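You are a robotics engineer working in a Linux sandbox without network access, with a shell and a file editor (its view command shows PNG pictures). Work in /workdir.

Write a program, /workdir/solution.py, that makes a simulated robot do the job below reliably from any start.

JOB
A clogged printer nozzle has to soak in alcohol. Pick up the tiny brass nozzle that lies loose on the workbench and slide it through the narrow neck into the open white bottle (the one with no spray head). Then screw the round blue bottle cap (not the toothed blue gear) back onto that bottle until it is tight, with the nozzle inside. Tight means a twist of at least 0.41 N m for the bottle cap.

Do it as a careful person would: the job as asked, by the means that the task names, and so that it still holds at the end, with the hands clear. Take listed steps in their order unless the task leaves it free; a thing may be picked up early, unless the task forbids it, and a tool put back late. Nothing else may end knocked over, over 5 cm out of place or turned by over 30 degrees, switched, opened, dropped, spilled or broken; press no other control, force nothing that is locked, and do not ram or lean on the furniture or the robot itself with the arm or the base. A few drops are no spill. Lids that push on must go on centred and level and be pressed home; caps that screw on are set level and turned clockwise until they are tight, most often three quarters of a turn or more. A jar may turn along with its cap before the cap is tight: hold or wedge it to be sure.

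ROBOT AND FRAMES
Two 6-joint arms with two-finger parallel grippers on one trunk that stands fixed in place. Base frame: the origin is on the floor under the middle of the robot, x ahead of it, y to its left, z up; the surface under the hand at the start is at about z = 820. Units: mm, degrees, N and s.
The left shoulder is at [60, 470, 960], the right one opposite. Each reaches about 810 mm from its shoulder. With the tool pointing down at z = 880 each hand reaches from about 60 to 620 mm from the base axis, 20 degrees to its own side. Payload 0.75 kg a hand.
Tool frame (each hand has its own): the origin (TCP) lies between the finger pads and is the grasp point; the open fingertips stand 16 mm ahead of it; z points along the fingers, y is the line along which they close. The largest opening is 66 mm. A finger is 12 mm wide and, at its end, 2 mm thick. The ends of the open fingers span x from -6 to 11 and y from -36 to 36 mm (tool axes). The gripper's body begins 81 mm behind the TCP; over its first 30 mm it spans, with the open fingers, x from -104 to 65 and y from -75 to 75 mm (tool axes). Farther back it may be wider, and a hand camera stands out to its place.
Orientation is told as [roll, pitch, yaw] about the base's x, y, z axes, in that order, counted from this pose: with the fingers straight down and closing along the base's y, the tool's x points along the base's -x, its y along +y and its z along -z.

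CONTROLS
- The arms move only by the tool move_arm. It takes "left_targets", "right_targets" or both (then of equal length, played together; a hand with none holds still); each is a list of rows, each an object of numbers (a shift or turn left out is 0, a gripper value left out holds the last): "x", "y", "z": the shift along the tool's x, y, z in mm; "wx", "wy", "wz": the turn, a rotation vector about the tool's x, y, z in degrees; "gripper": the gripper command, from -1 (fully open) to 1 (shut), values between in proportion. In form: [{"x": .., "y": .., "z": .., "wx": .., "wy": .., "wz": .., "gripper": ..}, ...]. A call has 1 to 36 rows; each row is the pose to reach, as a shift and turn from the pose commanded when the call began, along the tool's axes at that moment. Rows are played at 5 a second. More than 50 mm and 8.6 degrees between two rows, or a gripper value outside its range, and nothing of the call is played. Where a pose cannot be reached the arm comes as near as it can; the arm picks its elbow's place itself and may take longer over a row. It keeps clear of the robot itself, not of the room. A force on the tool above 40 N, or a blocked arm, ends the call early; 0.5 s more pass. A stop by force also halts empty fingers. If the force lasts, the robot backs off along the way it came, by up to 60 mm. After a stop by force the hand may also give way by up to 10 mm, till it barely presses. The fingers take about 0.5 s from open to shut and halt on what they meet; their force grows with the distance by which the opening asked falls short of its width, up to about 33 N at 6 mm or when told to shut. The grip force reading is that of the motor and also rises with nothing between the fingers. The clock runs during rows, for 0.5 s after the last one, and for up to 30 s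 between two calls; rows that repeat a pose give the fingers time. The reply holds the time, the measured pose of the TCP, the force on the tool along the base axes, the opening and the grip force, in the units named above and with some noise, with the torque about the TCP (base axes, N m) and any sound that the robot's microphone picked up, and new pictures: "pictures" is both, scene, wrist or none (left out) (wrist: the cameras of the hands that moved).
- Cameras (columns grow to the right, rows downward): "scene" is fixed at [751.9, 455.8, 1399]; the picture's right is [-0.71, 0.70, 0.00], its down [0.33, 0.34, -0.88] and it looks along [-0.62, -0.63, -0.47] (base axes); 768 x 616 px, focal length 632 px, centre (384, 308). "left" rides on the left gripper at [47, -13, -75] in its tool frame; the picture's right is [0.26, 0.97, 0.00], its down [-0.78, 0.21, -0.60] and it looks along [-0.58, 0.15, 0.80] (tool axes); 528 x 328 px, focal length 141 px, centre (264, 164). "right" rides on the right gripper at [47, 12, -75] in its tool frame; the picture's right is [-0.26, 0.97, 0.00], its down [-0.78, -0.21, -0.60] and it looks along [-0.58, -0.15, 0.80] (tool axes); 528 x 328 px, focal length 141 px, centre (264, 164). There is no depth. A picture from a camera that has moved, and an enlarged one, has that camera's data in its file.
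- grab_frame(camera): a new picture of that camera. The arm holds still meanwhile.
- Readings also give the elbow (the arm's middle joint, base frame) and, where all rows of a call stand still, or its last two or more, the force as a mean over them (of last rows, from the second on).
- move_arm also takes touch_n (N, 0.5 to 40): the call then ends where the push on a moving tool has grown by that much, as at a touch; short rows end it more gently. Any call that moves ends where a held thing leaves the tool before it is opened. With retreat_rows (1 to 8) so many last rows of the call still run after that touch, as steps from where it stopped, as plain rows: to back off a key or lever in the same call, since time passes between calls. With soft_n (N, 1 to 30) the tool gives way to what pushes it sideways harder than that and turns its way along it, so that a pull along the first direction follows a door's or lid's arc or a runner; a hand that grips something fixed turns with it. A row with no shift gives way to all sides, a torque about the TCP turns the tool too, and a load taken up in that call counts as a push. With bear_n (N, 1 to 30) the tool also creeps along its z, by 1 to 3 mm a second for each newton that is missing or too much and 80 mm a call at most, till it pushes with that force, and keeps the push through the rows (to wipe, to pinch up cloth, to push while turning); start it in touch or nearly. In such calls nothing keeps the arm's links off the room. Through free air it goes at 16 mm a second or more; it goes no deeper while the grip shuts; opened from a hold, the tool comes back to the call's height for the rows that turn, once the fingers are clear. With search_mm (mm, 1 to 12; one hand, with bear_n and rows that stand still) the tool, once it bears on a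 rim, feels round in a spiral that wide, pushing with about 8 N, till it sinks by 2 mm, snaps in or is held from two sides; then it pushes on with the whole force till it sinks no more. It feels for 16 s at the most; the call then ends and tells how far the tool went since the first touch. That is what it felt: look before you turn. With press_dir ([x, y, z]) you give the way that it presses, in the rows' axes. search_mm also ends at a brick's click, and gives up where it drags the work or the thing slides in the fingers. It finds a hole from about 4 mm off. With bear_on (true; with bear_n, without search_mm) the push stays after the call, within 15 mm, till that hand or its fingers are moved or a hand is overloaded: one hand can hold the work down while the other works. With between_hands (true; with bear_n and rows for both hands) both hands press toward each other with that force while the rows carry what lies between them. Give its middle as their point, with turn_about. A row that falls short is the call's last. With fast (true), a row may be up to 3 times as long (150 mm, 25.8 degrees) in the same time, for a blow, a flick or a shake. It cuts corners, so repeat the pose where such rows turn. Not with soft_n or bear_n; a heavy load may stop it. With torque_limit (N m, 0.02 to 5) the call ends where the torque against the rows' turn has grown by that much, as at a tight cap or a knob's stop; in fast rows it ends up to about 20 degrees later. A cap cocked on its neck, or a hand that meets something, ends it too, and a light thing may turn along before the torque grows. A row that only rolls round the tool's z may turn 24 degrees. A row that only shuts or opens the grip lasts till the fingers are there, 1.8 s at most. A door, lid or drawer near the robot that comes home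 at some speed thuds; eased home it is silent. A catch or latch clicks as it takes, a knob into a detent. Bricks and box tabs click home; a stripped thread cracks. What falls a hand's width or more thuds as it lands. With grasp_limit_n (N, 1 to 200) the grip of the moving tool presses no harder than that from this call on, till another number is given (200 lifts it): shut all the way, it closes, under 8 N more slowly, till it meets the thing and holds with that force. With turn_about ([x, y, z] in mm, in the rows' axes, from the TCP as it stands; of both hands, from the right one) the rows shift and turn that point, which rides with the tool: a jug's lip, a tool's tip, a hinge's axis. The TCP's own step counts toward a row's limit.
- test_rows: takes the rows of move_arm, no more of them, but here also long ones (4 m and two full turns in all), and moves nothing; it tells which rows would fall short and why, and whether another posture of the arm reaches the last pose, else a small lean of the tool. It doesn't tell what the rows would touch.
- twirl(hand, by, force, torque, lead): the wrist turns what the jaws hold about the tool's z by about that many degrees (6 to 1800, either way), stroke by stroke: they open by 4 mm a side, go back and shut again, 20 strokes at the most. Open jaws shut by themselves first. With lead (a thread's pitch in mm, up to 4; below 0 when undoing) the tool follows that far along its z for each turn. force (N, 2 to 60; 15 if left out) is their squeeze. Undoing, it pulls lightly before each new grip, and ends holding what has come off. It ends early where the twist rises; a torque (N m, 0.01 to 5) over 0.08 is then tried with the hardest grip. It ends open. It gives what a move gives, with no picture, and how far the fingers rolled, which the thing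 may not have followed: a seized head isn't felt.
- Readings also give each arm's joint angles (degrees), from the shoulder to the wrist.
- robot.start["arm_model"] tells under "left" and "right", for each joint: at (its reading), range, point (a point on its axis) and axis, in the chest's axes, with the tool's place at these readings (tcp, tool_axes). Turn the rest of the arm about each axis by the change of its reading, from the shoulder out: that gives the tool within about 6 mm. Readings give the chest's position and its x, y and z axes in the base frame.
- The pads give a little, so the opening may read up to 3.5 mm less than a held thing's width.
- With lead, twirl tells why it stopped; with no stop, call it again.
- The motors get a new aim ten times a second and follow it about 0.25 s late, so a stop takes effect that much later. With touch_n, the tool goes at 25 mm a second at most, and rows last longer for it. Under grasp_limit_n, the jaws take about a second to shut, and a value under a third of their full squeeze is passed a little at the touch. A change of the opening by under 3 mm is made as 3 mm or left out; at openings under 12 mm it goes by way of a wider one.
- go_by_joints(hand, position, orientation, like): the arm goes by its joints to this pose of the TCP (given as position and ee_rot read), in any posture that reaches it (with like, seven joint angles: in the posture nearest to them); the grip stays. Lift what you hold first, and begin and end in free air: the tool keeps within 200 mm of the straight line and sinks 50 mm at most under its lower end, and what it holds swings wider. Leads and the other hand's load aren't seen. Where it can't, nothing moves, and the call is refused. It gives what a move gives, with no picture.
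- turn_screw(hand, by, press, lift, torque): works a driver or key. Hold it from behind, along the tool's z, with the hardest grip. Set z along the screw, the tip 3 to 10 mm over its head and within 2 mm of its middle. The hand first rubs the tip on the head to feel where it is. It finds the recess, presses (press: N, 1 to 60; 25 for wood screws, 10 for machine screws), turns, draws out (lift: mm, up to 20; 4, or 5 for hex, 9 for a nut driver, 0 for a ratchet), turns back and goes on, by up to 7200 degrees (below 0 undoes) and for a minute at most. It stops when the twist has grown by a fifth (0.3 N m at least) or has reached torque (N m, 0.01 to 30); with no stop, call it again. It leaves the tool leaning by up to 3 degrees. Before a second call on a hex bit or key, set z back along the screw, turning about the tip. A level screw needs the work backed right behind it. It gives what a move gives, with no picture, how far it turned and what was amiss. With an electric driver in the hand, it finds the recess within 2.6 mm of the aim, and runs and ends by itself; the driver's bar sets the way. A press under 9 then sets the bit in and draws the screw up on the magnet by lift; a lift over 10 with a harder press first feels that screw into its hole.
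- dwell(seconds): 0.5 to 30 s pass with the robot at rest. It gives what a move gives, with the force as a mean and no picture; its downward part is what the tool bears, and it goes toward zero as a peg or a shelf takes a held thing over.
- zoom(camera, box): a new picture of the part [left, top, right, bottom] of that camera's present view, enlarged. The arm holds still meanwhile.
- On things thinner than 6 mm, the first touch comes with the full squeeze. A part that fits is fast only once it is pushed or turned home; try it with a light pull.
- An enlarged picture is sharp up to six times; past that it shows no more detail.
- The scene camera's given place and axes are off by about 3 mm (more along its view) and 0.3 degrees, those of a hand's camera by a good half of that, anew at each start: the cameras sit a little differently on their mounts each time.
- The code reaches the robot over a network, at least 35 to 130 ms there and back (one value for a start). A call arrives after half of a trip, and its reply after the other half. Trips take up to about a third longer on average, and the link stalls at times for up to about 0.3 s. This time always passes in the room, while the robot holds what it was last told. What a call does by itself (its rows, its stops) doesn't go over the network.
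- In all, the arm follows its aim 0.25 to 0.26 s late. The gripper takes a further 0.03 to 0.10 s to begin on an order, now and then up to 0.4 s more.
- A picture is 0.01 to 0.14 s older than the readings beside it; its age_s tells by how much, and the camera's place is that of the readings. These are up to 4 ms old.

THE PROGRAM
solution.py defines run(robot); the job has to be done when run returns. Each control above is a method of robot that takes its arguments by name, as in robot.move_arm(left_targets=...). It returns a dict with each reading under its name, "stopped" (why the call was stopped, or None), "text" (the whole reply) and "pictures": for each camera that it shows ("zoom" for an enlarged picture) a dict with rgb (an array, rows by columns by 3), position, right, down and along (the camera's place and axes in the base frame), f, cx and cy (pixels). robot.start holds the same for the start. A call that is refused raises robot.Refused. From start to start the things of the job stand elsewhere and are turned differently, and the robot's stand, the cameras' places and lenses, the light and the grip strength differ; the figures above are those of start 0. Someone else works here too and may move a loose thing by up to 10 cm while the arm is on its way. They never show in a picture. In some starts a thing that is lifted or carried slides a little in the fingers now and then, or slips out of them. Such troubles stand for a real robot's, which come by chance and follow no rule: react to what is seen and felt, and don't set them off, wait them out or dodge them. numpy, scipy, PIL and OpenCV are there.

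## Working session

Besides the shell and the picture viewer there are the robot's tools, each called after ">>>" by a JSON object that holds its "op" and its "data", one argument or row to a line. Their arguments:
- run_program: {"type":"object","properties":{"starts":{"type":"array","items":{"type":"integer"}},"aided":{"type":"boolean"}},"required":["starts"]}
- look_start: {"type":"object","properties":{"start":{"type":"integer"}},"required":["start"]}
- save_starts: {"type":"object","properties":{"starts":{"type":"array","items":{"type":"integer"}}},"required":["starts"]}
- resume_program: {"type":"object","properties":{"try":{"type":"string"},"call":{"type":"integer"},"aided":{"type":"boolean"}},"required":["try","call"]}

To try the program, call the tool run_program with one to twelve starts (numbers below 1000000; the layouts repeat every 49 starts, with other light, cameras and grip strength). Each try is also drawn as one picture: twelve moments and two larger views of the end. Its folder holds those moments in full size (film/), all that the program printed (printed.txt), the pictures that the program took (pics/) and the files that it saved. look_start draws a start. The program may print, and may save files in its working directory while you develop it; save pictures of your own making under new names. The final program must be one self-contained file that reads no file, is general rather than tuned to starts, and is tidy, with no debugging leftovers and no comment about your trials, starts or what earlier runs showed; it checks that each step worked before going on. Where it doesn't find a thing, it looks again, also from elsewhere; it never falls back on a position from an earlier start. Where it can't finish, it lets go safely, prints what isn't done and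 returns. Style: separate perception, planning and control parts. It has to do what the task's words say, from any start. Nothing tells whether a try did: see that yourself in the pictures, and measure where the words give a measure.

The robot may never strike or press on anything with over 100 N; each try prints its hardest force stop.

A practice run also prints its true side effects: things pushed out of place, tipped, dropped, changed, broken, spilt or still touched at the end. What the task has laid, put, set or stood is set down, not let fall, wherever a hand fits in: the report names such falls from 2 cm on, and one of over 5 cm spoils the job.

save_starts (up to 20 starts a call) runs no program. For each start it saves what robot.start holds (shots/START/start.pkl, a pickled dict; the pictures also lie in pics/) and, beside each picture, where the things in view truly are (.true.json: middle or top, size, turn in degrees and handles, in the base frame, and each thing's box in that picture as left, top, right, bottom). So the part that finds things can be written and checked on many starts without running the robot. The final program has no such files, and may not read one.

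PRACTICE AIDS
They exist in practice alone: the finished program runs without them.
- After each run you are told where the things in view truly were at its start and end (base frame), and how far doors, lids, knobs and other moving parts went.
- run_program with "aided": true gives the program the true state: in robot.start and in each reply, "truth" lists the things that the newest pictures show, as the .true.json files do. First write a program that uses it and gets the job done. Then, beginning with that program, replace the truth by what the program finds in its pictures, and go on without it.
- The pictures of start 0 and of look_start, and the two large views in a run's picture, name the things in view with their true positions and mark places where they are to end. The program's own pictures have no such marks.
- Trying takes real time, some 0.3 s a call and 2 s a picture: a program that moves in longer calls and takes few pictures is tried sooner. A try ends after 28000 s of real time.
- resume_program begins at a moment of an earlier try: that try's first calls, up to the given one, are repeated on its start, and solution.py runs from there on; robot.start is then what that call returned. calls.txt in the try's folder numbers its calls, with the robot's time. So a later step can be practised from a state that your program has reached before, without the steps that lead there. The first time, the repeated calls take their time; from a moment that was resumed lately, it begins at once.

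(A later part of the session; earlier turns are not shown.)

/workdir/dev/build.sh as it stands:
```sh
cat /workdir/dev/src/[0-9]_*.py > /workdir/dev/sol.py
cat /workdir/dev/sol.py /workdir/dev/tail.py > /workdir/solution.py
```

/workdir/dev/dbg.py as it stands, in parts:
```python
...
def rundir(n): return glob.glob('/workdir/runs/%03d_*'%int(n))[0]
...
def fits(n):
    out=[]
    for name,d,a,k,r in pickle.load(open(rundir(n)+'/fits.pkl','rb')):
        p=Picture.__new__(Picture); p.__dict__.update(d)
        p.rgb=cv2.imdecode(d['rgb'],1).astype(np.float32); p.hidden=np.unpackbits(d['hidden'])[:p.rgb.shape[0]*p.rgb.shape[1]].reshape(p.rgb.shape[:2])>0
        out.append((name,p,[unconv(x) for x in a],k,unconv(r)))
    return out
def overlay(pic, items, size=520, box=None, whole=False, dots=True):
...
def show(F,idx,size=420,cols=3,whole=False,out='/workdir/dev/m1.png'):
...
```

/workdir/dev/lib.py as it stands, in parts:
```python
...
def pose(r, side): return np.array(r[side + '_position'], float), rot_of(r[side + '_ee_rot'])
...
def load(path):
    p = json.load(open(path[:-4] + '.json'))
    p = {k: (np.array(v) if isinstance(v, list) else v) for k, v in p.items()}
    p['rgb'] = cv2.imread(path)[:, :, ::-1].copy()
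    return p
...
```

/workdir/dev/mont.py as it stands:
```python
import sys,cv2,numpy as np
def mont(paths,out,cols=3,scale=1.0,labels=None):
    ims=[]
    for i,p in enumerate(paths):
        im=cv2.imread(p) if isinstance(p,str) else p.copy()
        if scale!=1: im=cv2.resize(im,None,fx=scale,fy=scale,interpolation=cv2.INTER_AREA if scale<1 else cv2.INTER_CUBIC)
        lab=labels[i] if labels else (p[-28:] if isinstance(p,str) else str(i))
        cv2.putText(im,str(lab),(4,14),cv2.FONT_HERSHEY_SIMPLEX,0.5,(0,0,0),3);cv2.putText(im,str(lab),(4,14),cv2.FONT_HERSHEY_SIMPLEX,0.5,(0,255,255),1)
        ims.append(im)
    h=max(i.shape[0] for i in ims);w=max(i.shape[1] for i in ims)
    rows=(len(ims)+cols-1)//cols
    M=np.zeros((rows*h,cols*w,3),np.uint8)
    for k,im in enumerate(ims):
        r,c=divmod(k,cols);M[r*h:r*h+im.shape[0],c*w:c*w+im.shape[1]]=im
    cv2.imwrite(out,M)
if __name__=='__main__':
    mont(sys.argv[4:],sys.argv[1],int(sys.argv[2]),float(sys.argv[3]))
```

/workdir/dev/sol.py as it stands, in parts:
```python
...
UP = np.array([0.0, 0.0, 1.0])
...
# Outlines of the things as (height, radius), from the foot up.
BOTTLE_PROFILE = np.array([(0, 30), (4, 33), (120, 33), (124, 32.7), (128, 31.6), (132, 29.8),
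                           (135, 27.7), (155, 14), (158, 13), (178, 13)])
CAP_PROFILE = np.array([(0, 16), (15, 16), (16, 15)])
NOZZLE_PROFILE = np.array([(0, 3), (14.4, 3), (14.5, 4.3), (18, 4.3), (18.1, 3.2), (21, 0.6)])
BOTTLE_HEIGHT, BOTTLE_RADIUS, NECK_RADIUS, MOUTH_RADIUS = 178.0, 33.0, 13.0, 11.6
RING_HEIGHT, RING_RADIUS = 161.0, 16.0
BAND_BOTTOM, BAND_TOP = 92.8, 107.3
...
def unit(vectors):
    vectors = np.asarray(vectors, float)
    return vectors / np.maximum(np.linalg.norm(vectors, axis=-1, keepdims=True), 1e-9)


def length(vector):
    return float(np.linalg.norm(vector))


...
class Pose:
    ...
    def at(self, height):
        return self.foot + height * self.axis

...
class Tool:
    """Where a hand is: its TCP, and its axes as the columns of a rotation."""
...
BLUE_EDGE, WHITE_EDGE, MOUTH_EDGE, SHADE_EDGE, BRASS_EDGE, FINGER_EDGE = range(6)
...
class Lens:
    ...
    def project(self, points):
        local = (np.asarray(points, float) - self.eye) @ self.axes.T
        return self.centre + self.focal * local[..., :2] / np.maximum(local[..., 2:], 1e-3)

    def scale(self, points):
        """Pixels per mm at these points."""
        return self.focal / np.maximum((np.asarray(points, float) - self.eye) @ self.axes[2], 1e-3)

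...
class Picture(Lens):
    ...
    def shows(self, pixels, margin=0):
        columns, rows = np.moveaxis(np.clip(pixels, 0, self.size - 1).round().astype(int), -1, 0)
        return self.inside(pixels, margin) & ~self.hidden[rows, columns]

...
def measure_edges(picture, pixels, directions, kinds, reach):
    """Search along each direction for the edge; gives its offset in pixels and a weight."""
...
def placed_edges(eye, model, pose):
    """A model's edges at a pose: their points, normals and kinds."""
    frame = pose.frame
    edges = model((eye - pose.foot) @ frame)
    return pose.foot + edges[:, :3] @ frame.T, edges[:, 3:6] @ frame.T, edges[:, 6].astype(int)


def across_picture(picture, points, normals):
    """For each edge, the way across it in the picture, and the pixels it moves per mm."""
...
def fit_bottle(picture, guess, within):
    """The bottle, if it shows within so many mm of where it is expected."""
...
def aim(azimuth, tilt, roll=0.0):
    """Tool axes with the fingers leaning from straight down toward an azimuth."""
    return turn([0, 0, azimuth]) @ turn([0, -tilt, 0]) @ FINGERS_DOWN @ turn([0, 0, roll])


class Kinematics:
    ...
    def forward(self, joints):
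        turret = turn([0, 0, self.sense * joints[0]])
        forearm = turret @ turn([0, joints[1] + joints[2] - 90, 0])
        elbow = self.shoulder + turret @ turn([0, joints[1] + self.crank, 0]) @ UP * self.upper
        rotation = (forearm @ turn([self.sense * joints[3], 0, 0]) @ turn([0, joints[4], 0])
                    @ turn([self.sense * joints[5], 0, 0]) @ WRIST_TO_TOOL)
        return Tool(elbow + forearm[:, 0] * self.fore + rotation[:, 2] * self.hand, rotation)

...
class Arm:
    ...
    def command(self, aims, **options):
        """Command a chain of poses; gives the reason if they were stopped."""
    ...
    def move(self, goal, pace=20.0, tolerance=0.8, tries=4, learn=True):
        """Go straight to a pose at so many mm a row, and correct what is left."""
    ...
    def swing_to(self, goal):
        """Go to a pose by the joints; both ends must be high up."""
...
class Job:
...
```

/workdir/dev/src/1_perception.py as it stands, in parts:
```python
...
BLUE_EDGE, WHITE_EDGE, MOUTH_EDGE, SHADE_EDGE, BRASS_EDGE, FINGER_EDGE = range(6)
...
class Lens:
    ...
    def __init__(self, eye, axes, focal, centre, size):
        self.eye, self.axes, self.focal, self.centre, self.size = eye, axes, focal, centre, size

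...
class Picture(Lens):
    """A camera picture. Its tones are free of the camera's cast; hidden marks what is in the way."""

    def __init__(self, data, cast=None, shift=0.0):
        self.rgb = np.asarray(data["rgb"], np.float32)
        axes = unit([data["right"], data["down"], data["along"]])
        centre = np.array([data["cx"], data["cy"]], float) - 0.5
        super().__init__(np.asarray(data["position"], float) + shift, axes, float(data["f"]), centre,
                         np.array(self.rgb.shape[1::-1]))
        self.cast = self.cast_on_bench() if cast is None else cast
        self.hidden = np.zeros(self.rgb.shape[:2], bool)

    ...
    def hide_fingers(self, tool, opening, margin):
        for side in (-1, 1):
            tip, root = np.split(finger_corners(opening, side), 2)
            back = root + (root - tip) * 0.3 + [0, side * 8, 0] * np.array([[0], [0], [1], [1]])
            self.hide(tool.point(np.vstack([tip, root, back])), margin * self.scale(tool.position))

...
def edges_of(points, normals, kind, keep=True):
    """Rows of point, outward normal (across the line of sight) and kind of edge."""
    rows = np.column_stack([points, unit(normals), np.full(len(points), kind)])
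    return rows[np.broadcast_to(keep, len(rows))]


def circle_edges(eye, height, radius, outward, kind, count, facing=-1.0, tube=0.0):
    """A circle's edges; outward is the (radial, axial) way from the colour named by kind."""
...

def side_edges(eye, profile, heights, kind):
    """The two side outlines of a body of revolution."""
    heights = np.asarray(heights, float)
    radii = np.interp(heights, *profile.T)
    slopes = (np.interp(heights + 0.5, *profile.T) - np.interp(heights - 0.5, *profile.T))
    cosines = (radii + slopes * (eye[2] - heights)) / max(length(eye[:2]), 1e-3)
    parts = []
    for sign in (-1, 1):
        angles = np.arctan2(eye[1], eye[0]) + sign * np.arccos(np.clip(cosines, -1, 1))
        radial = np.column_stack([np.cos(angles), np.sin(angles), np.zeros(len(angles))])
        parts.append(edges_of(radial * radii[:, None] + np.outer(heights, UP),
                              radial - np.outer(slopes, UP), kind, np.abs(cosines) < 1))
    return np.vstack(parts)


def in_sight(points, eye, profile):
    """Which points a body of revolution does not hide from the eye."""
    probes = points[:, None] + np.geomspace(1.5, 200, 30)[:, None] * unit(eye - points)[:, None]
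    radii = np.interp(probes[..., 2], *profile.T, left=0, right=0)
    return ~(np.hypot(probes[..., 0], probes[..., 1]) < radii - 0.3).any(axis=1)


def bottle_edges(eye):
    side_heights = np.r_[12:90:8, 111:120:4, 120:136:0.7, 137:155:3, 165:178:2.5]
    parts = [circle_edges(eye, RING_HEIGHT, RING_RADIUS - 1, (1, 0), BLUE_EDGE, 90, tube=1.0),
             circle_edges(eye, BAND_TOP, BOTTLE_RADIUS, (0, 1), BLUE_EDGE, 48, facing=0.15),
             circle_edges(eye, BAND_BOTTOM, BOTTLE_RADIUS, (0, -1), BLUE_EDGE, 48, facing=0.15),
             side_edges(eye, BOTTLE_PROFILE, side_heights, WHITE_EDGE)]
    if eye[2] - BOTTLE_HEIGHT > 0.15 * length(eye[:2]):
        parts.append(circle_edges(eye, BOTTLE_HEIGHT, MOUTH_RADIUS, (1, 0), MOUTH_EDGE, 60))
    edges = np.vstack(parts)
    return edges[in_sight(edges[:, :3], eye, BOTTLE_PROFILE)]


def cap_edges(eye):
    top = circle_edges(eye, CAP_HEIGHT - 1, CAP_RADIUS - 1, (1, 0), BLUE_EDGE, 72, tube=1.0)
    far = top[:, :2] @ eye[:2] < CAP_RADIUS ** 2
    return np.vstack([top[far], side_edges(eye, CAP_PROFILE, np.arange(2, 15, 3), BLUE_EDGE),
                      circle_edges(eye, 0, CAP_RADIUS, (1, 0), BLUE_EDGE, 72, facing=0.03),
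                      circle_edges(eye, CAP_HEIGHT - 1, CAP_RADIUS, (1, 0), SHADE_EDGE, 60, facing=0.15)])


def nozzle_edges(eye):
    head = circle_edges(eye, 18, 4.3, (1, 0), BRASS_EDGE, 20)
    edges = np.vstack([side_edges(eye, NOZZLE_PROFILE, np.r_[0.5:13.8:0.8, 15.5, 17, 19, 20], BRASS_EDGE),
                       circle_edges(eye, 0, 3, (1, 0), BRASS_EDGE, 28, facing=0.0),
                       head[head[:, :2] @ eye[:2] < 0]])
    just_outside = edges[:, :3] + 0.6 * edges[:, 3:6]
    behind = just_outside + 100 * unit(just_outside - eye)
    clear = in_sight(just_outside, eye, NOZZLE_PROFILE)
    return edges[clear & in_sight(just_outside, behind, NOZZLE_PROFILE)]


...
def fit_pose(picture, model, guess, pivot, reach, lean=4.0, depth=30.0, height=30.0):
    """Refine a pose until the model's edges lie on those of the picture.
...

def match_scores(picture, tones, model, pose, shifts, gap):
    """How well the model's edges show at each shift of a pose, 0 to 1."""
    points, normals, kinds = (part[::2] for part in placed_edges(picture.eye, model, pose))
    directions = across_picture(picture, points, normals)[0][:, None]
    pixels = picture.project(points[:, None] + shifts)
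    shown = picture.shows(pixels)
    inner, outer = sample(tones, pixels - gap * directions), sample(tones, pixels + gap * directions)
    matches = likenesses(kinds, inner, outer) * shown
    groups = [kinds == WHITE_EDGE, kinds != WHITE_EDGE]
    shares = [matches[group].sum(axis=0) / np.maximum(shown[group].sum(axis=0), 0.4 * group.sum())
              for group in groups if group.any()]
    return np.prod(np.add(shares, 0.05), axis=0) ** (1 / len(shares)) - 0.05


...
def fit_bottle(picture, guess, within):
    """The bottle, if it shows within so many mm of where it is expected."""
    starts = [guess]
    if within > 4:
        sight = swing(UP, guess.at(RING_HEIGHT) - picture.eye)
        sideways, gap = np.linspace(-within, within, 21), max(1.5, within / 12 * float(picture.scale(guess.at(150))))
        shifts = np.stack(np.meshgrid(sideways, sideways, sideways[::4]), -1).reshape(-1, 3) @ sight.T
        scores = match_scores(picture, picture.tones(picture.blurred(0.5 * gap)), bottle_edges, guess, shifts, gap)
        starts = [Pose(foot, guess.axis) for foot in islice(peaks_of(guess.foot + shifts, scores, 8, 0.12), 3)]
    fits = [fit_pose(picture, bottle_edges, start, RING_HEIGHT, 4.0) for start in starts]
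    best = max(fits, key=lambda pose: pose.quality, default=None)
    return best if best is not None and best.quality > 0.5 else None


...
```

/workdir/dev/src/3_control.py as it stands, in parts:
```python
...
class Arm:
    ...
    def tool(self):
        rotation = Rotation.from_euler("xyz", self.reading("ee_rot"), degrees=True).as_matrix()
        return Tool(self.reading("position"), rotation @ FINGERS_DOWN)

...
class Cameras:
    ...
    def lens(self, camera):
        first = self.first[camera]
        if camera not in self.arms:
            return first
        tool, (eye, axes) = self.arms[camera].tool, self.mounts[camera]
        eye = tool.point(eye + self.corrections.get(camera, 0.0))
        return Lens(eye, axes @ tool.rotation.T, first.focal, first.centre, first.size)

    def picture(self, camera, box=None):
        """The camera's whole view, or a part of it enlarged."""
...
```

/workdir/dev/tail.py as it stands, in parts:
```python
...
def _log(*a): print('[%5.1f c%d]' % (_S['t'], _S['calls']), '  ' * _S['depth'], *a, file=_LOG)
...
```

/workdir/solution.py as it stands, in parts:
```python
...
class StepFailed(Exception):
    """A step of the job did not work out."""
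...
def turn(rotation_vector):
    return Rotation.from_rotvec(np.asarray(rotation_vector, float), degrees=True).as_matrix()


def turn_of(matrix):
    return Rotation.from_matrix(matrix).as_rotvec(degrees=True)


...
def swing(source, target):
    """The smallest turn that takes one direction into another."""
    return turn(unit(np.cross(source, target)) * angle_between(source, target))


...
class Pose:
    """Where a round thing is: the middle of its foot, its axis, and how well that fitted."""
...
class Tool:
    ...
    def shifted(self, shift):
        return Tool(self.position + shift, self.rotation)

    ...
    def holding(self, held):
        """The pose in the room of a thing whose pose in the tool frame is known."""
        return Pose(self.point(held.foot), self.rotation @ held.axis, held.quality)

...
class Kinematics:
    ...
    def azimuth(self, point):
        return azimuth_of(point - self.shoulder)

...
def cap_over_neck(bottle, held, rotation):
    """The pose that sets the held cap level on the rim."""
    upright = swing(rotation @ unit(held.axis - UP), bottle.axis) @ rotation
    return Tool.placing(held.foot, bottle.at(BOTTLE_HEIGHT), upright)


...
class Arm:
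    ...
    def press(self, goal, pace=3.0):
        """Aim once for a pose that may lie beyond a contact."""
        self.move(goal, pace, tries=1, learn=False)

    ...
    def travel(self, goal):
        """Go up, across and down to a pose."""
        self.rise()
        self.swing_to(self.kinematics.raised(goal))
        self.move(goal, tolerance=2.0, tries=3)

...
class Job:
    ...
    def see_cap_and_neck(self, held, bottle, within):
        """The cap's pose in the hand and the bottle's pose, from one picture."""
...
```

```bash
cd /workdir/dev && python - <<'EOF'
import re
p='src/1_perception.py'; s=open(p).read()
a=s.index('def side_edges('); b=s.index('def in_sight(')
s=s[:a]+'''def side_edges(eye, profile, spacing, kind):
    """The two side outlines of a body of revolution, evenly spaced as the eye sees them."""
    heights = np.linspace(profile[0, 0], profile[-1, 0], 1500)
    radii = np.interp(heights, *profile.T)
    slopes = ndimage.gaussian_filter1d(np.gradient(radii, heights), 8)
    cosines = (radii + slopes * (eye[2] - heights)) / max(length(eye[:2]), 1e-3)
    parts = []
    for sign in (-1, 1):
        angles = np.arctan2(eye[1], eye[0]) + sign * np.arccos(np.clip(cosines, -1, 1))
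        radial = np.column_stack([np.cos(angles), np.sin(angles), np.zeros(len(angles))])
        points = radial * radii[:, None] + np.outer(heights, UP)
        run = np.cumsum(np.linalg.norm(np.diff(unit(points - eye), axis=0), axis=1)) * length(points[-1] - eye)
        chosen = np.flatnonzero(np.diff(np.floor(run / spacing + 0.5), prepend=0))
        parts.append(edges_of(points[chosen], (radial - np.outer(slopes, UP))[chosen], kind, np.abs(cosines[chosen]) < 1))
    return np.vstack(parts)


'''+s[b:]
s=s.replace('''    side_heights = np.r_[12:90:8, 111:120:4, 120:136:0.7, 137:155:3, 165:178:2.5]
''','''    sides = side_edges(eye, BOTTLE_PROFILE, 2.5, WHITE_EDGE)
    on_band = np.abs(sides[:, 2] - (BAND_TOP + BAND_BOTTOM) / 2) < (BAND_TOP - BAND_BOTTOM) / 2 + 2
''').replace('''             side_edges(eye, BOTTLE_PROFILE, side_heights, WHITE_EDGE)]''','''             sides[~on_band & (np.abs(sides[:, 2] - RING_HEIGHT) > 4)]]''')
s=s.replace("side_edges(eye, CAP_PROFILE, np.arange(2, 15, 3), BLUE_EDGE)","side_edges(eye, CAP_PROFILE[:2], 1.5, BLUE_EDGE)")
s=s.replace("side_edges(eye, NOZZLE_PROFILE, np.r_[0.5:13.8:0.8, 15.5, 17, 19, 20], BRASS_EDGE),\n                       circle_edges(eye, 0, 3, (1, 0), BRASS_EDGE, 28, facing=0.0),\n                       head[head[:, :2] @ eye[:2] < 0]])",
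 "side_edges(eye, NOZZLE_PROFILE, 0.6, BRASS_EDGE),\n                       circle_edges(eye, 0, 3, (1, 0), BRASS_EDGE, 28, facing=0.0)])")
s=s.replace("    head = circle_edges(eye, 18, 4.3, (1, 0), BRASS_EDGE, 20)\n","")
s=s.replace('''    def __init__(self, data, cast=None, shift=0.0):
        self.rgb = np.asarray(data["rgb"], np.float32)
        axes = unit([data["right"], data["down"], data["along"]])
        centre = np.array([data["cx"], data["cy"]], float) - 0.5
        super().__init__(np.asarray(data["position"], float) + shift, axes, float(data["f"]), centre,
                         np.array(self.rgb.shape[1::-1]))
''','''    def __init__(self, data, cast=None, lens=None):
        self.rgb = np.asarray(data["rgb"], np.float32)
        eye = lens.eye if lens else np.asarray(data["position"], float)
        axes = lens.axes if lens else unit([data["right"], data["down"], data["along"]])
        centre = np.array([data["cx"], data["cy"]], float) - 0.5
        super().__init__(eye, axes, float(data["f"]), centre, np.array(self.rgb.shape[1::-1]))
''')
open(p,'w').write(s)
p='src/3_control.py'; s=open(p).read()
s=s.replace('''        if camera not in self.arms:
            return Picture(data, self.first[camera].cast)
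        arm = self.arms[camera]
        picture = Picture(data, self.first[camera].cast, arm.tool.rotation @ self.corrections.get(camera, np.zeros(3)))
        picture.hide_fingers(arm.tool, arm.width, 1.0 if camera in self.corrections else 3.0)
        return picture
''','''        picture, arm = Picture(data, self.first[camera].cast, self.lens(camera)), self.arms.get(camera)
        if arm:
            picture.hide_fingers(arm.tool, arm.width, 1.0 if camera in self.corrections else 3.0)
        return picture
''')
open(p,'w').write(s)
EOF
sh build.sh; cat > t.py <<'EOF'
from dbg import *
F=fits(15); out=[]
for i,(n,p,a,k,r) in enumerate(F):
    if n=='camera_offset': continue
    r2=getattr(sol,n)(p,*a,**k); F[i]=(n,p,a,k,r2)
    if r is not None and r2 is not None:
        h=170 if n=='fit_bottle' else 8
        print(i,n,'q %.2f->%.2f'%(r.quality,r2.quality),r.axis[:2]*57.3,'->',r2.axis[:2]*57.3,r2.at(h),r2.at(h)-r.at(h))
    else: print(i,n,r is None,r2 is None)
show(F,[30,32,40,3,6,13,24,27,0])
EOF
python t.py
```

```text
0 fit_bottle q 0.80->0.80 [0.44 0.32] -> [0.28 0.41] [445.68 -28.62 989.74] [ 0.04  0.09 -0.02]
1 fit_nozzle q 0.88->0.72 [ 0.02 -0.09] -> [-0.   -0.16] [386.19 171.48 827.52] [ 0.64  1.25 -0.48]
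3 fit_nozzle q 0.84->0.83 [-0.12  0.04] -> [0.17 0.37] [384.8  165.73 827.29] [-0.06  0.12  0.27]
4 fit_nozzle q 0.80->0.69 [0.08 0.07] -> [0.03 0.24] [384.67 165.78 826.69] [-0.1   0.06  0.14]
5 fit_nozzle q 0.83->0.67 [0.27 0.11] -> [0.29 0.19] [385.08 165.83 826.82] [-0.08  0.08  0.13]
6 fit_nozzle q 0.83->0.65 [0.2  0.14] -> [0.28 0.34] [385.03 165.79 827.79] [-0.49  0.32  0.69]
7 fit_pose q 0.95->0.87 [ 0.14 -1.  ] -> [ 0.24 -1.25] [386.19 166.67 866.04] [-0.02 -0.01  0.04]
8 fit_bottle q 0.80->0.80 [0.46 0.32] -> [0.24 0.42] [445.71 -28.61 989.73] [-0.05 -0.07  0.02]
9 fit_pose q 0.82->0.83 [-11.64  13.43] -> [-11.56  13.43] [ 446.03  -27.57 1037.02] [-0.02 -0.01  0.05]
10 fit_bottle q 0.90->0.92 [0.77 1.17] -> [0.52 1.32] [442.59 -31.58 992.  ] [ 0.03 -0.03 -0.03]
11 fit_bottle q 0.85->0.85 [0.87 1.11] -> [0.49 1.53] [442.78 -31.2  991.8 ] [ 0.08 -0.06 -0.08]
12 fit_bottle q 0.86->0.83 [1.47 0.39] -> [0.98 0.93] [442.93 -31.07 991.99] [-0.07  0.09  0.18]
13 fit_pose q 0.71->0.72 [-12.26  14.  ] -> [-12.    13.43] [ 443.49  -30.17 1001.74] [-0.1   0.02  0.13]
14 fit_nozzle True True
15 fit_bottle q 0.80->0.80 [0.44 0.34] -> [0.26 0.45] [445.7  -28.6  989.73] [-0.1  -0.12  0.04]
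16 fit_cap q 0.85->0.85 [0.94 0.98] -> [1.01 1.02] [ 358.28 -172.75  828.64] [-0.49 -0.72  0.38]
18 fit_cap q 0.85->0.85 [ 0.38 -0.63] -> [ 0.32 -0.7 ] [ 357.63 -169.23  826.78] [-0.    0.01 -0.  ]
19 fit_cap q 0.89->0.91 [ 4.12 -0.81] -> [ 4.09 -0.8 ] [ 360.01 -170.24  825.86] [ 0.    0.   -0.01]
20 fit_cap q 0.91->0.92 [ 4.41 -1.58] -> [ 4.41 -1.5 ] [ 360.53 -170.14  827.82] [ 0.    0.01 -0.01]
21 fit_cap q 0.92->0.91 [ 4.36 -1.8 ] -> [ 4.35 -1.8 ] [ 360.92 -170.46  827.92] [0. 0. 0.]
22 fit_pose q 0.91->0.93 [ 4.22 -1.1 ] -> [ 4.22 -1.12] [ 361.37 -171.31  851.3 ] [ 0. -0.  0.]
23 fit_bottle q 0.81->0.80 [0.45 0.33] -> [0.26 0.44] [445.71 -28.59 989.73] [-0.03 -0.04  0.01]
24 fit_bottle q 0.83->0.81 [2.2  0.67] -> [2.01 0.86] [440.1  -32.64 993.02] [-0.    0.02  0.05]
25 fit_bottle q 0.59->0.65 [1.1 1.9] -> [1.39 1.68] [441.13 -33.1  992.29] [ 0.22 -0.14 -0.05]
26 fit_bottle q 0.59->0.60 [2.05 1.45] -> [2.09 1.37] [440.87 -30.8  991.54] [-0.03 -0.03 -0.02]
27 fit_bottle q 0.61->0.65 [2.08 1.1 ] -> [2.04 1.15] [441.4  -30.34 992.12] [-0.05 -0.11  0.03]
28 fit_bottle q 0.64->0.65 [2.15 1.07] -> [2.1  1.06] [441.59 -30.58 992.82] [-0.02 -0.05  0.01]
29 fit_pose q 0.73->0.72 [-0.11 -0.35] -> [-0.04 -0.37] [ 367.84 -102.88 1041.48] [-0.01 -0.01 -0.01]
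30 fit_bottle q 0.88->0.93 [2.55 0.82] -> [ 1.51 -0.57] [ 366.5  -103.58  990.21] [-0.37 -0.16 -1.59]
31 fit_pose q 0.64->0.62 [2.41 1.2 ] -> [2.4  1.13] [ 367.85 -103.58 1025.12] [0.   0.01 0.02]
32 fit_bottle q 0.73->0.86 [3.26 1.14] -> [ 1.4  -0.95] [ 367.06 -103.8   990.82] [-0.22 -0.29 -0.22]
33 fit_pose q 0.76->0.74 [2.86 1.54] -> [2.86 1.52] [ 368.53 -102.79 1016.86] [-0.01  0.   -0.01]
34 fit_bottle q 0.74->0.95 [3.78 1.66] -> [ 1.35 -1.07] [ 367.63 -104.17  991.54] [-0.44 -0.41 -0.74]
35 fit_pose q 0.79->0.80 [3.53 2.32] -> [3.51 2.21] [ 369.44 -102.85 1012.98] [-0.01 -0.01 -0.02]
36 fit_bottle q 0.71->0.75 [4.19 1.59] -> [3.2  0.75] [ 368.09 -104.43  991.4 ] [-0.73 -0.19 -1.93]
37 fit_pose q 0.79->0.79 [4.13 2.43] -> [4.14 2.42] [ 369.55 -104.93 1011.28] [0.   0.   0.01]
38 fit_bottle q 0.69->0.94 [4.31 1.44] -> [ 1.43 -1.05] [ 367.51 -105.23  990.77] [-0.83 -0.35 -1.73]
39 fit_pose q 0.79->0.82 [3.9  1.67] -> [3.82 1.6 ] [ 369.8  -102.66 1011.23] [0.01 0.01 0.02]
40 fit_bottle q 0.72->0.72 [4.28 1.46] -> [3.82 0.98] [ 368.27 -104.65  991.63] [-0.38 -0.07 -0.97]
```

View /workdir/dev/m1.png

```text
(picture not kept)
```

```bash
cd /workdir/dev && cat > t.py <<'EOF'
from dbg import *
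F=fits(15); ims=[]
for i in (0,24,10,30):
    n,p,a,k,r=F[i]; r=fit_bottle(p,*a)
    pts,nor,kinds=placed_edges(p.eye,bottle_edges,r); sh=p.shows(p.project(pts),3); pts,nor,kinds=pts[sh],nor[sh],kinds[sh]
    d,g=across_picture(p,pts,nor); f,w=measure_edges(p,p.project(pts),d,kinds,1.5*float(p.scale(r.at(150))))
    h=(pts-r.foot)@r.axis; side=np.sign((pts-r.foot)@np.cross(r.axis,p.eye-r.foot))
    print('pic',i)
    for sg in(-1,1):
        m=(kinds==WHITE_EDGE)&(side==sg)&(w>0.3)
        print(' '.join('%d:%.1f'%(a,b) for a,b in zip(h[m],(f/g)[m])))
    m=(kinds==BLUE_EDGE)&(h>150); print('ring',(f/g)[m].round(1)[::2])
    m=(kinds==MOUTH_EDGE); print('mouth',(f/g)[m].round(1)[::2])
    c=p.project(r.at(160)); ims.append(overlay(p,[(bottle_edges,r)],620,box=(*c,30*float(p.scale(r.at(160))))))
mont(ims,'m1.png',2)
EOF
python t.py
```

```text
pic 0
51:0.8 54:0.8 57:0.8 59:0.8 62:0.9 65:0.9 67:0.9 70:0.9 73:0.9 75:0.9 78:0.9 81:0.8 83:0.8 86:0.7 89:0.7 110:0.3 112:0.3 115:0.3 117:0.3 120:0.3 122:0.1 125:0.1 127:-0.0 129:-0.1 131:-0.4 133:-0.5 136:-0.5 138:-0.4 140:-0.4 142:-0.4 144:-0.3 146:-0.3 149:-0.3 151:-0.3 153:-0.2 155:-0.3 166:0.1 168:0.1 171:0.0 173:0.0 176:0.0
51:0.1 54:0.0 57:0.1 59:0.2 62:0.2 65:0.2 67:0.1 70:0.1 73:0.1 75:0.2 78:0.2 81:0.2 83:0.2 86:0.2 89:0.2 110:-0.1 112:-0.1 115:-0.1 117:-0.1 120:-0.1 122:-0.2 125:-0.2 127:-0.4 129:-0.5 131:-0.7 133:-0.7 136:-0.6 138:0.8 140:-0.6 142:0.6 144:0.3 146:-0.5 149:-0.4 151:-0.4 153:-0.3 155:1.2 166:0.1 168:0.1 171:0.1 173:0.1 176:0.1
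ring [ 0.3  0.1  0.2  0.2  0.  -0.  -0.1 -0.  -0.  -0.1 -0.   0.  -0.   0.   0.1  0.   0.   0.   0.1  0.1  0.1  0.1 -0.  -0.1 -0.2 -0.3 -0.3  0.1 -1.2 -1.  -1.5]
mouth [-0.1 -0.  -0.  -0.   0.   0.   0.1  0.   0.   0.1  0.   0.   0.   0.2  0.1 -0.1 -0.  -0.  -0.   0.  -0.   0.1  0.   0.   0.1  0.2  0.3  0.1  0.  -0. ]
pic 24
109:-0.1 112:0.3 114:0.2 116:0.2 119:0.4 121:0.2 124:0.1 126:0.1 128:-0.1 130:-0.3 132:-0.4 134:-0.3 136:-0.3 138:-0.3 140:-0.3 142:-0.2 144:-0.2 146:-0.2 148:-0.0 150:0.1 152:0.1 154:0.4 167:0.5 169:0.6 172:0.6 174:0.7 177:0.2
109:0.2 112:0.0 114:0.1 116:-0.1 124:0.1 126:0.1 128:0.0 130:-0.0 132:-0.4 134:-0.3 136:-0.4 138:-0.1 140:-0.2 142:-0.3 144:-0.2 146:-0.1 148:-0.0 150:0.0 152:0.1 154:0.3 167:-0.1 169:0.0 172:0.1 174:-0.2 177:-0.0
ring [-1.5 -0.3 -0.4 -1.4  0.3 -0.2  0.6  0.6  0.2  0.1 -0.   0.2 -0.  -0.  -0.1 -0.1 -0.  -0.  -0.  -0.1  0.1  0.   0.   0.1  0.  -1.  -0.7 -0.9 -0.8 -0.9]
mouth []
pic 10
90:-0.5 113:0.0 119:-0.3 121:0.1 123:0.1 124:-0.1 125:0.0 127:-0.0 128:0.1 129:-0.0 131:-0.3 131:-0.8 132:-0.7 134:-1.5 165:0.2 169:0.2 172:-1.1 176:-0.0
113:0.2 119:0.3 121:0.2 123:0.1 124:0.0 125:-0.0 127:-0.1 128:-0.2 129:-0.2 131:-0.5 131:-0.6 132:-0.7 134:-0.6 165:0.2 169:0.1 172:0.3 176:0.1
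ring [-1.3 -0.   0.  -0.  -0.  -0.1 -0.  -0.  -0.1  0.   0.  -0.  -0.1  0.  -0.  -0.  -0.1 -0.1 -0.1 -0.  -0.  -0.  -0.  -0.  -0.1 -0.1  0.1  0.1 -0.  -0. ]
mouth [-0.1  0.1  0.   0.1  0.   0.1  0.1  0.1  0.   0.1 -0.   0.  -0.  -0.1  0.   0.1  0.1  0.   0.   0.1  0.1  0.1  0.   0.   0.  -0.  -0.1  0.1 -0.1 -0.1]
pic 30
5:0.1 5:-0.0 20:0.4 60:0.1 90:0.0 114:0.0 119:-0.1 119:0.0 120:0.1 122:-0.1 122:-0.0 123:0.1 123:-0.2 124:-0.2 124:-0.2 124:0.0 125:-0.1 126:0.1 127:0.0 127:-0.0 172:0.0
90:1.4 119:0.3 119:-0.1 120:0.4 122:-0.1 122:0.2 123:-0.0 123:0.1 124:0.0 124:0.1 124:0.1 125:-0.0 126:-0.2 127:-0.1 127:-0.1 172:0.0
ring [-0.1 -0.  -0.1 -0.1 -0.1 -0.1 -0.1 -0.1  0.1  0.1 -0.   0.   0.1  0.  -1.3  0.   0.1  0.1  0.  -0.   0.  -0.  -0.  -0.  -0.  -0.1 -0.1]
mouth [0.1 0.  0.1 0.  0.  0.  0.1 0.2 0.2 0.1 0.1 0. ]
```

View /workdir/dev/m1.png

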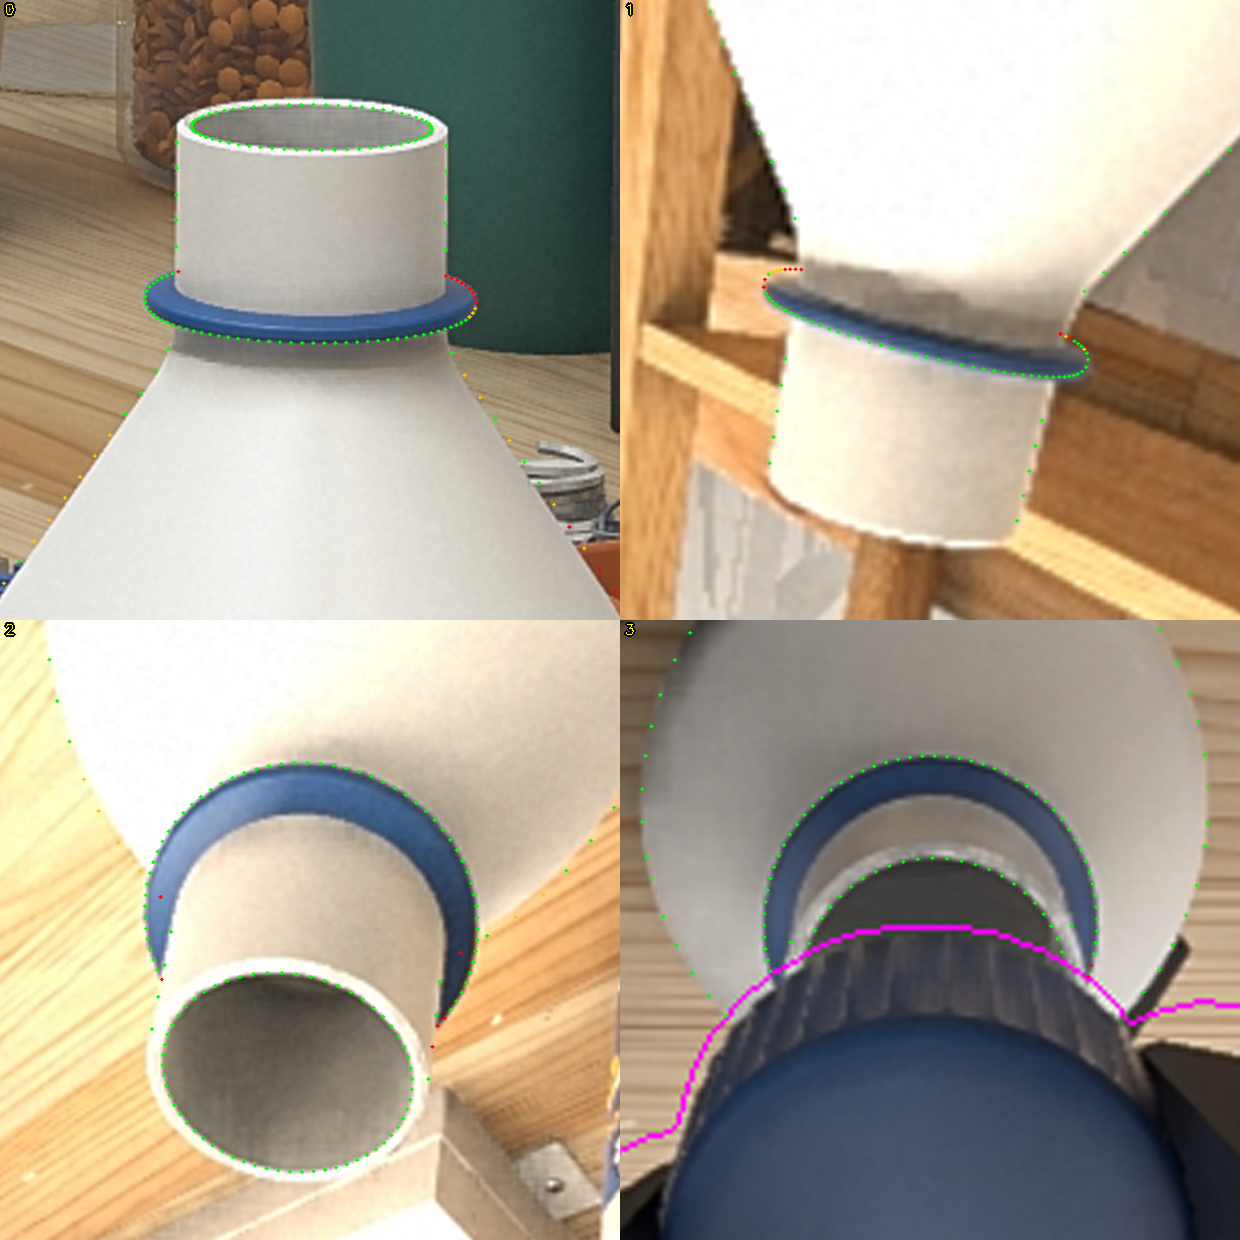

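```bash
cd /workdir/dev && python - <<'EOF'
p='src/0_head.py'; s=open(p).read()
s=s.replace('''BOTTLE_PROFILE = np.array([(0, 30), (4, 33), (120, 33), (124, 32.7), (128, 31.6), (132, 29.8),
                           (135, 27.7), (155, 14), (158, 13), (178, 13)])''','''BOTTLE_PROFILE = np.array([(0, 30), (4, 33), (40, 33.3), (100, 33.3), (120, 33.1), (124, 32.7), (128, 31.4),
                           (132, 29.2), (135, 27.1), (155, 13.7), (158, 13), (178, 13)])''')
s=s.replace("178.0, 33.0, 13.0, 11.6","178.0, 33.3, 13.0, 11.6")
open(p,'w').write(s)
EOF
sh build.sh; cd ..; cat dev/sol.py > solution.py && cat >> solution.py <<'EOF'

def run(robot):
    import pickle
    job=Job(robot); arm=job.right; K=arm.kinematics
    goal=Tool(np.array([370.,-105,1080]),aim(50,0,-150))
    arm.swing_to(goal); arm.move(goal)
    out={}
    for j,step,n in ((0,0.03,22),(1,0.1,26),(2,0.06,22),(3,0.08,14),(4,0.08,14)):
        arm.move(goal,tries=2)
        base=arm.joints+arm.sag; rec=[]
        for k in list(range(0,n//2+4))+list(range(n//2+2,-n//2-5,-1))+list(range(-n//2-3,n//2+4)):
            a=base.copy(); a[j]+=k*step
            arm.command([K.forward(a)])
            rec.append((a,arm.joints,arm.tool.position))
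        out[j]=rec
    pickle.dump(out,open('stair.pkl','wb'))
EOF
```

```text
(no output)
```

>>> {"op": "run_program", "data": {
  "starts": [6],
  "aided": true
}}

```text
start 6: the program ran to its end; ended at 279 s after 351 calls; force stops 0; side effects: none; picture: runs/017_start6/film.png
truly, at the start (base frame, mm): brass nozzle middle [384.0, 169.0, 830.0], turned 12.0 degrees; alcohol bottle middle [444.0, -29.0, 909.0], turned -34.0 degrees; lamp head middle [544.0, -660.0, 977.0], turned to -0.0 degrees (shut 0.0, open 60.0); test cube middle [380.0, 241.0, 830.0], turned -90.0 degrees; spray bottle trigger middle [593.0, 0.0, 1000.0], turned to -0.0 degrees (shut 0.0, open 20.0); bottle cap middle [360.0, -170.0, 828.0], turned -90.0 degrees
truly, at the end (base frame, mm): brass nozzle middle [384.0, 169.0, 830.0], turned 12.0 degrees; alcohol bottle middle [444.0, -29.0, 909.0], turned -34.0 degrees; bottle cap middle [360.0, -170.0, 828.0], turned -90.0 degrees; spray bottle trigger middle [593.0, 0.0, 1000.0], turned to -0.0 degrees (shut 0.0, open 20.0); alcohol spray bottle middle [600.0, -30.0, 932.0], turned -76.0 degrees; dryer plug middle [658.0, -195.0, 867.0], turned -90.0 degrees; sponge middle [585.0, 85.0, 836.0]; test cube middle [380.0, 241.0, 830.0], turned -90.0 degrees; printer plug middle [658.0, -310.0, 867.0], turned -90.0 degrees; failed print middle [800.0, -80.0, 1110.0], turned 66.0 degrees; sanding block middle [560.0, 195.0, 835.0], turned 22.0 degrees
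truly, parts that move: lamp head turns from 0 (shut) to 60 (open) degrees: -0 at the start, -0 to -0 on the way, -0 at the end; spray bottle trigger turns from 0 (shut) to 20 (open) degrees: -0 at the start, -0 to -0 on the way, -0 at the end
```

```bash
cd /workdir/dev && cat > t.py <<'EOF'
from dbg import *
o=pickle.load(open(rundir(17)+'/stair.pkl','rb'))
ims=[]
for j,rec in o.items():
    A=np.array([r[0] for r in rec]); Q=np.array([r[1] for r in rec]); P=np.array([r[2] for r in rec])
    a=A[:,j]-A[0,j]; q=Q[:,j]-A[0,j]
    im=np.full((400,420,3),255,np.uint8); sc=170/max(np.abs(a).max(),1e-3)
    pts=np.column_stack([210+a*sc,200-(q-q.mean())*sc]).astype(np.int32)
    cv2.line(im,(10,400),(410,0),(200,200,200),1); cv2.polylines(im,[pts],False,(255,0,0),1)
    for p in pts: cv2.circle(im,tuple(int(x) for x in p),2,(0,0,255),-1)
    ims.append(im); print(j,'range',a.min(),a.max(),'lag',(a-q).min(),(a-q).max(),'other joints ptp',np.ptp(Q,axis=0),'tcp ptp',np.ptp(P,axis=0))
mont(ims,'m1.png',3)
EOF
python t.py
```

```text
0 range -0.45000000000000284 0.4200000000000017 lag -0.6236984556713239 0.06480471964034251 other joints ptp [0.5  0.33 0.33 0.31 0.35 0.38] tcp ptp [3.5 3.  3. ]
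1 range -1.6999999999999993 1.6000000000000014 lag -2.591040971044979 0.1448758733458675 other joints ptp [0.14 1.67 1.71 0.27 1.46 0.12] tcp ptp [ 3.4  3.3 11.4]
2 range -0.8999999999999986 0.8400000000000034 lag 0.22766324248916447 1.4295401408603894 other joints ptp [0.11 0.45 2.58 0.24 0.98 0.11] tcp ptp [ 2.2  3.2 12. ]
3 range -0.88 0.8 lag 0.11754413754108867 1.0877608977315751 other joints ptp [0.18 0.36 0.57 1.44 0.49 0.23] tcp ptp [3.8 4.  2.4]
4 range -0.8799999999999955 0.7999999999999972 lag -0.9598449403034124 0.003541124656408101 other joints ptp [0.16 0.39 0.88 0.27 1.84 0.11] tcp ptp [3.5 3.6 3.2]
```

View /workdir/dev/m1.png

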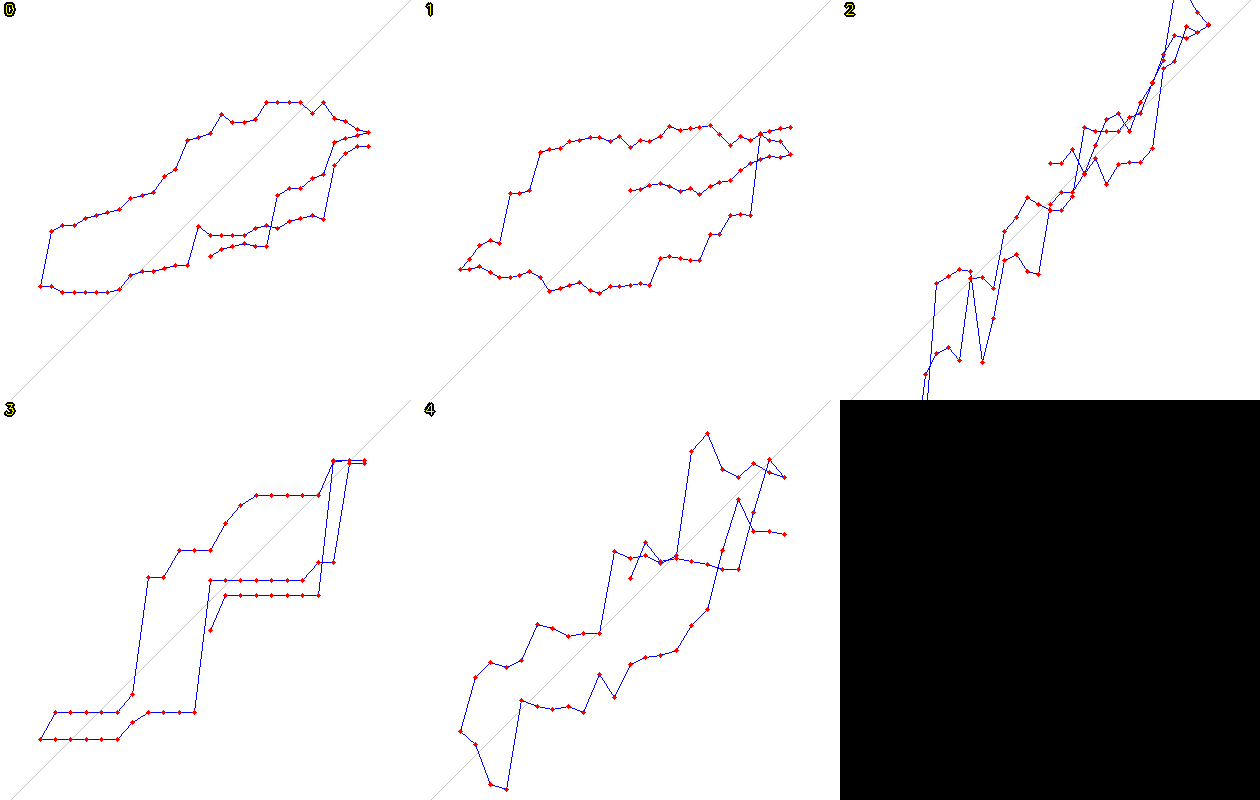

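```bash
cd /workdir/dev && python - <<'EOF'
p='src/1_perception.py'; s=open(p).read()
s=s.replace('''    fits = [fit_pose(picture, bottle_edges, start, RING_HEIGHT, 4.0) for start in starts]
    best = max(fits, key=lambda pose: pose.quality, default=None)
    return best if best is not None and best.quality > 0.5 else None
''','''    best = best_fit(fit_pose(picture, bottle_edges, start, RING_HEIGHT, 4.0) for start in starts)
    if best and 0.3 < best.quality < 0.85:
        leaning = [turn(lean) @ best.axis for lean in ((0, 0, 0), (3, 0, 0), (-3, 0, 0), (0, 3, 0), (0, -3, 0))]
        starts = [Pose(best.at(RING_HEIGHT) - RING_HEIGHT * axis, axis) for axis in leaning]
        best = best_fit(fit_pose(picture, bottle_edges, start, RING_HEIGHT, 2.0) for start in starts)
    return best if best and best.quality > 0.5 else None
''')
s=s.replace('''def match_scores(''','''def best_fit(poses):
    return max(poses, key=lambda pose: pose.quality, default=None)


def match_scores(''')
open(p,'w').write(s)
EOF
sh build.sh; cat > exp_peck.py <<'EOF'

def _pecks(self, held):
    arm = self.right
    bottle, rotation = self.bottle, aim(arm.kinematics.azimuth(self.bottle.foot), 0, -150)
    arm.travel(cap_over_neck(bottle, held, rotation).shifted(35 * UP))
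    held, bottle = self.see_cap_and_neck(held, bottle, 25.0)
    for gap in (18, 8):
        arm.move(cap_over_neck(bottle, held, rotation).shifted(gap * UP), pace=4.0, tolerance=1.2, tries=2)
        held, bottle = self.see_cap_and_neck(held, bottle, 3.0)
    rng=np.random.default_rng(1)
    def rel():
        cap=arm.tool.holding(held); return (cap.foot-bottle.at(178))@bottle.frame, turn_of(swing(bottle.axis,cap.axis))
    np.set_printoptions(precision=2)
    for k in range(16):
        off=np.r_[rng.uniform(-1,1,2)*1.0,0]
        arm.move(cap_over_neck(bottle, held, rotation).shifted(off+2.5 * UP), pace=3.0, tolerance=0.8, tries=2)
        held, bottle = self.see_cap_and_neck(held, bottle, 3.0); a=rel(); t0=arm.tool
        arm.press(t0.shifted(-9*UP),pace=1.5)
        try:
            held, bottle = self.see_cap_and_neck(held, bottle, 4.0)
        except StepFailed as e: _log('PECK fail',e)
        b=rel()
        _log('PECK',k,'before',a[0],a[1][:2],'after',b[0],b[1][:2],'tool moved',arm.tool.position-t0.position)
        arm.press(t0.shifted(5*UP),pace=3)
        held, bottle = self.see_cap_and_neck(held, bottle, 4.0)
    raise StepFailed('experiment over')
Job.seat_cap=_pecks
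Job.put_nozzle_in=lambda self: None
EOF
cat exp_peck.py >> ../solution.py
```

```text
(no output)
```

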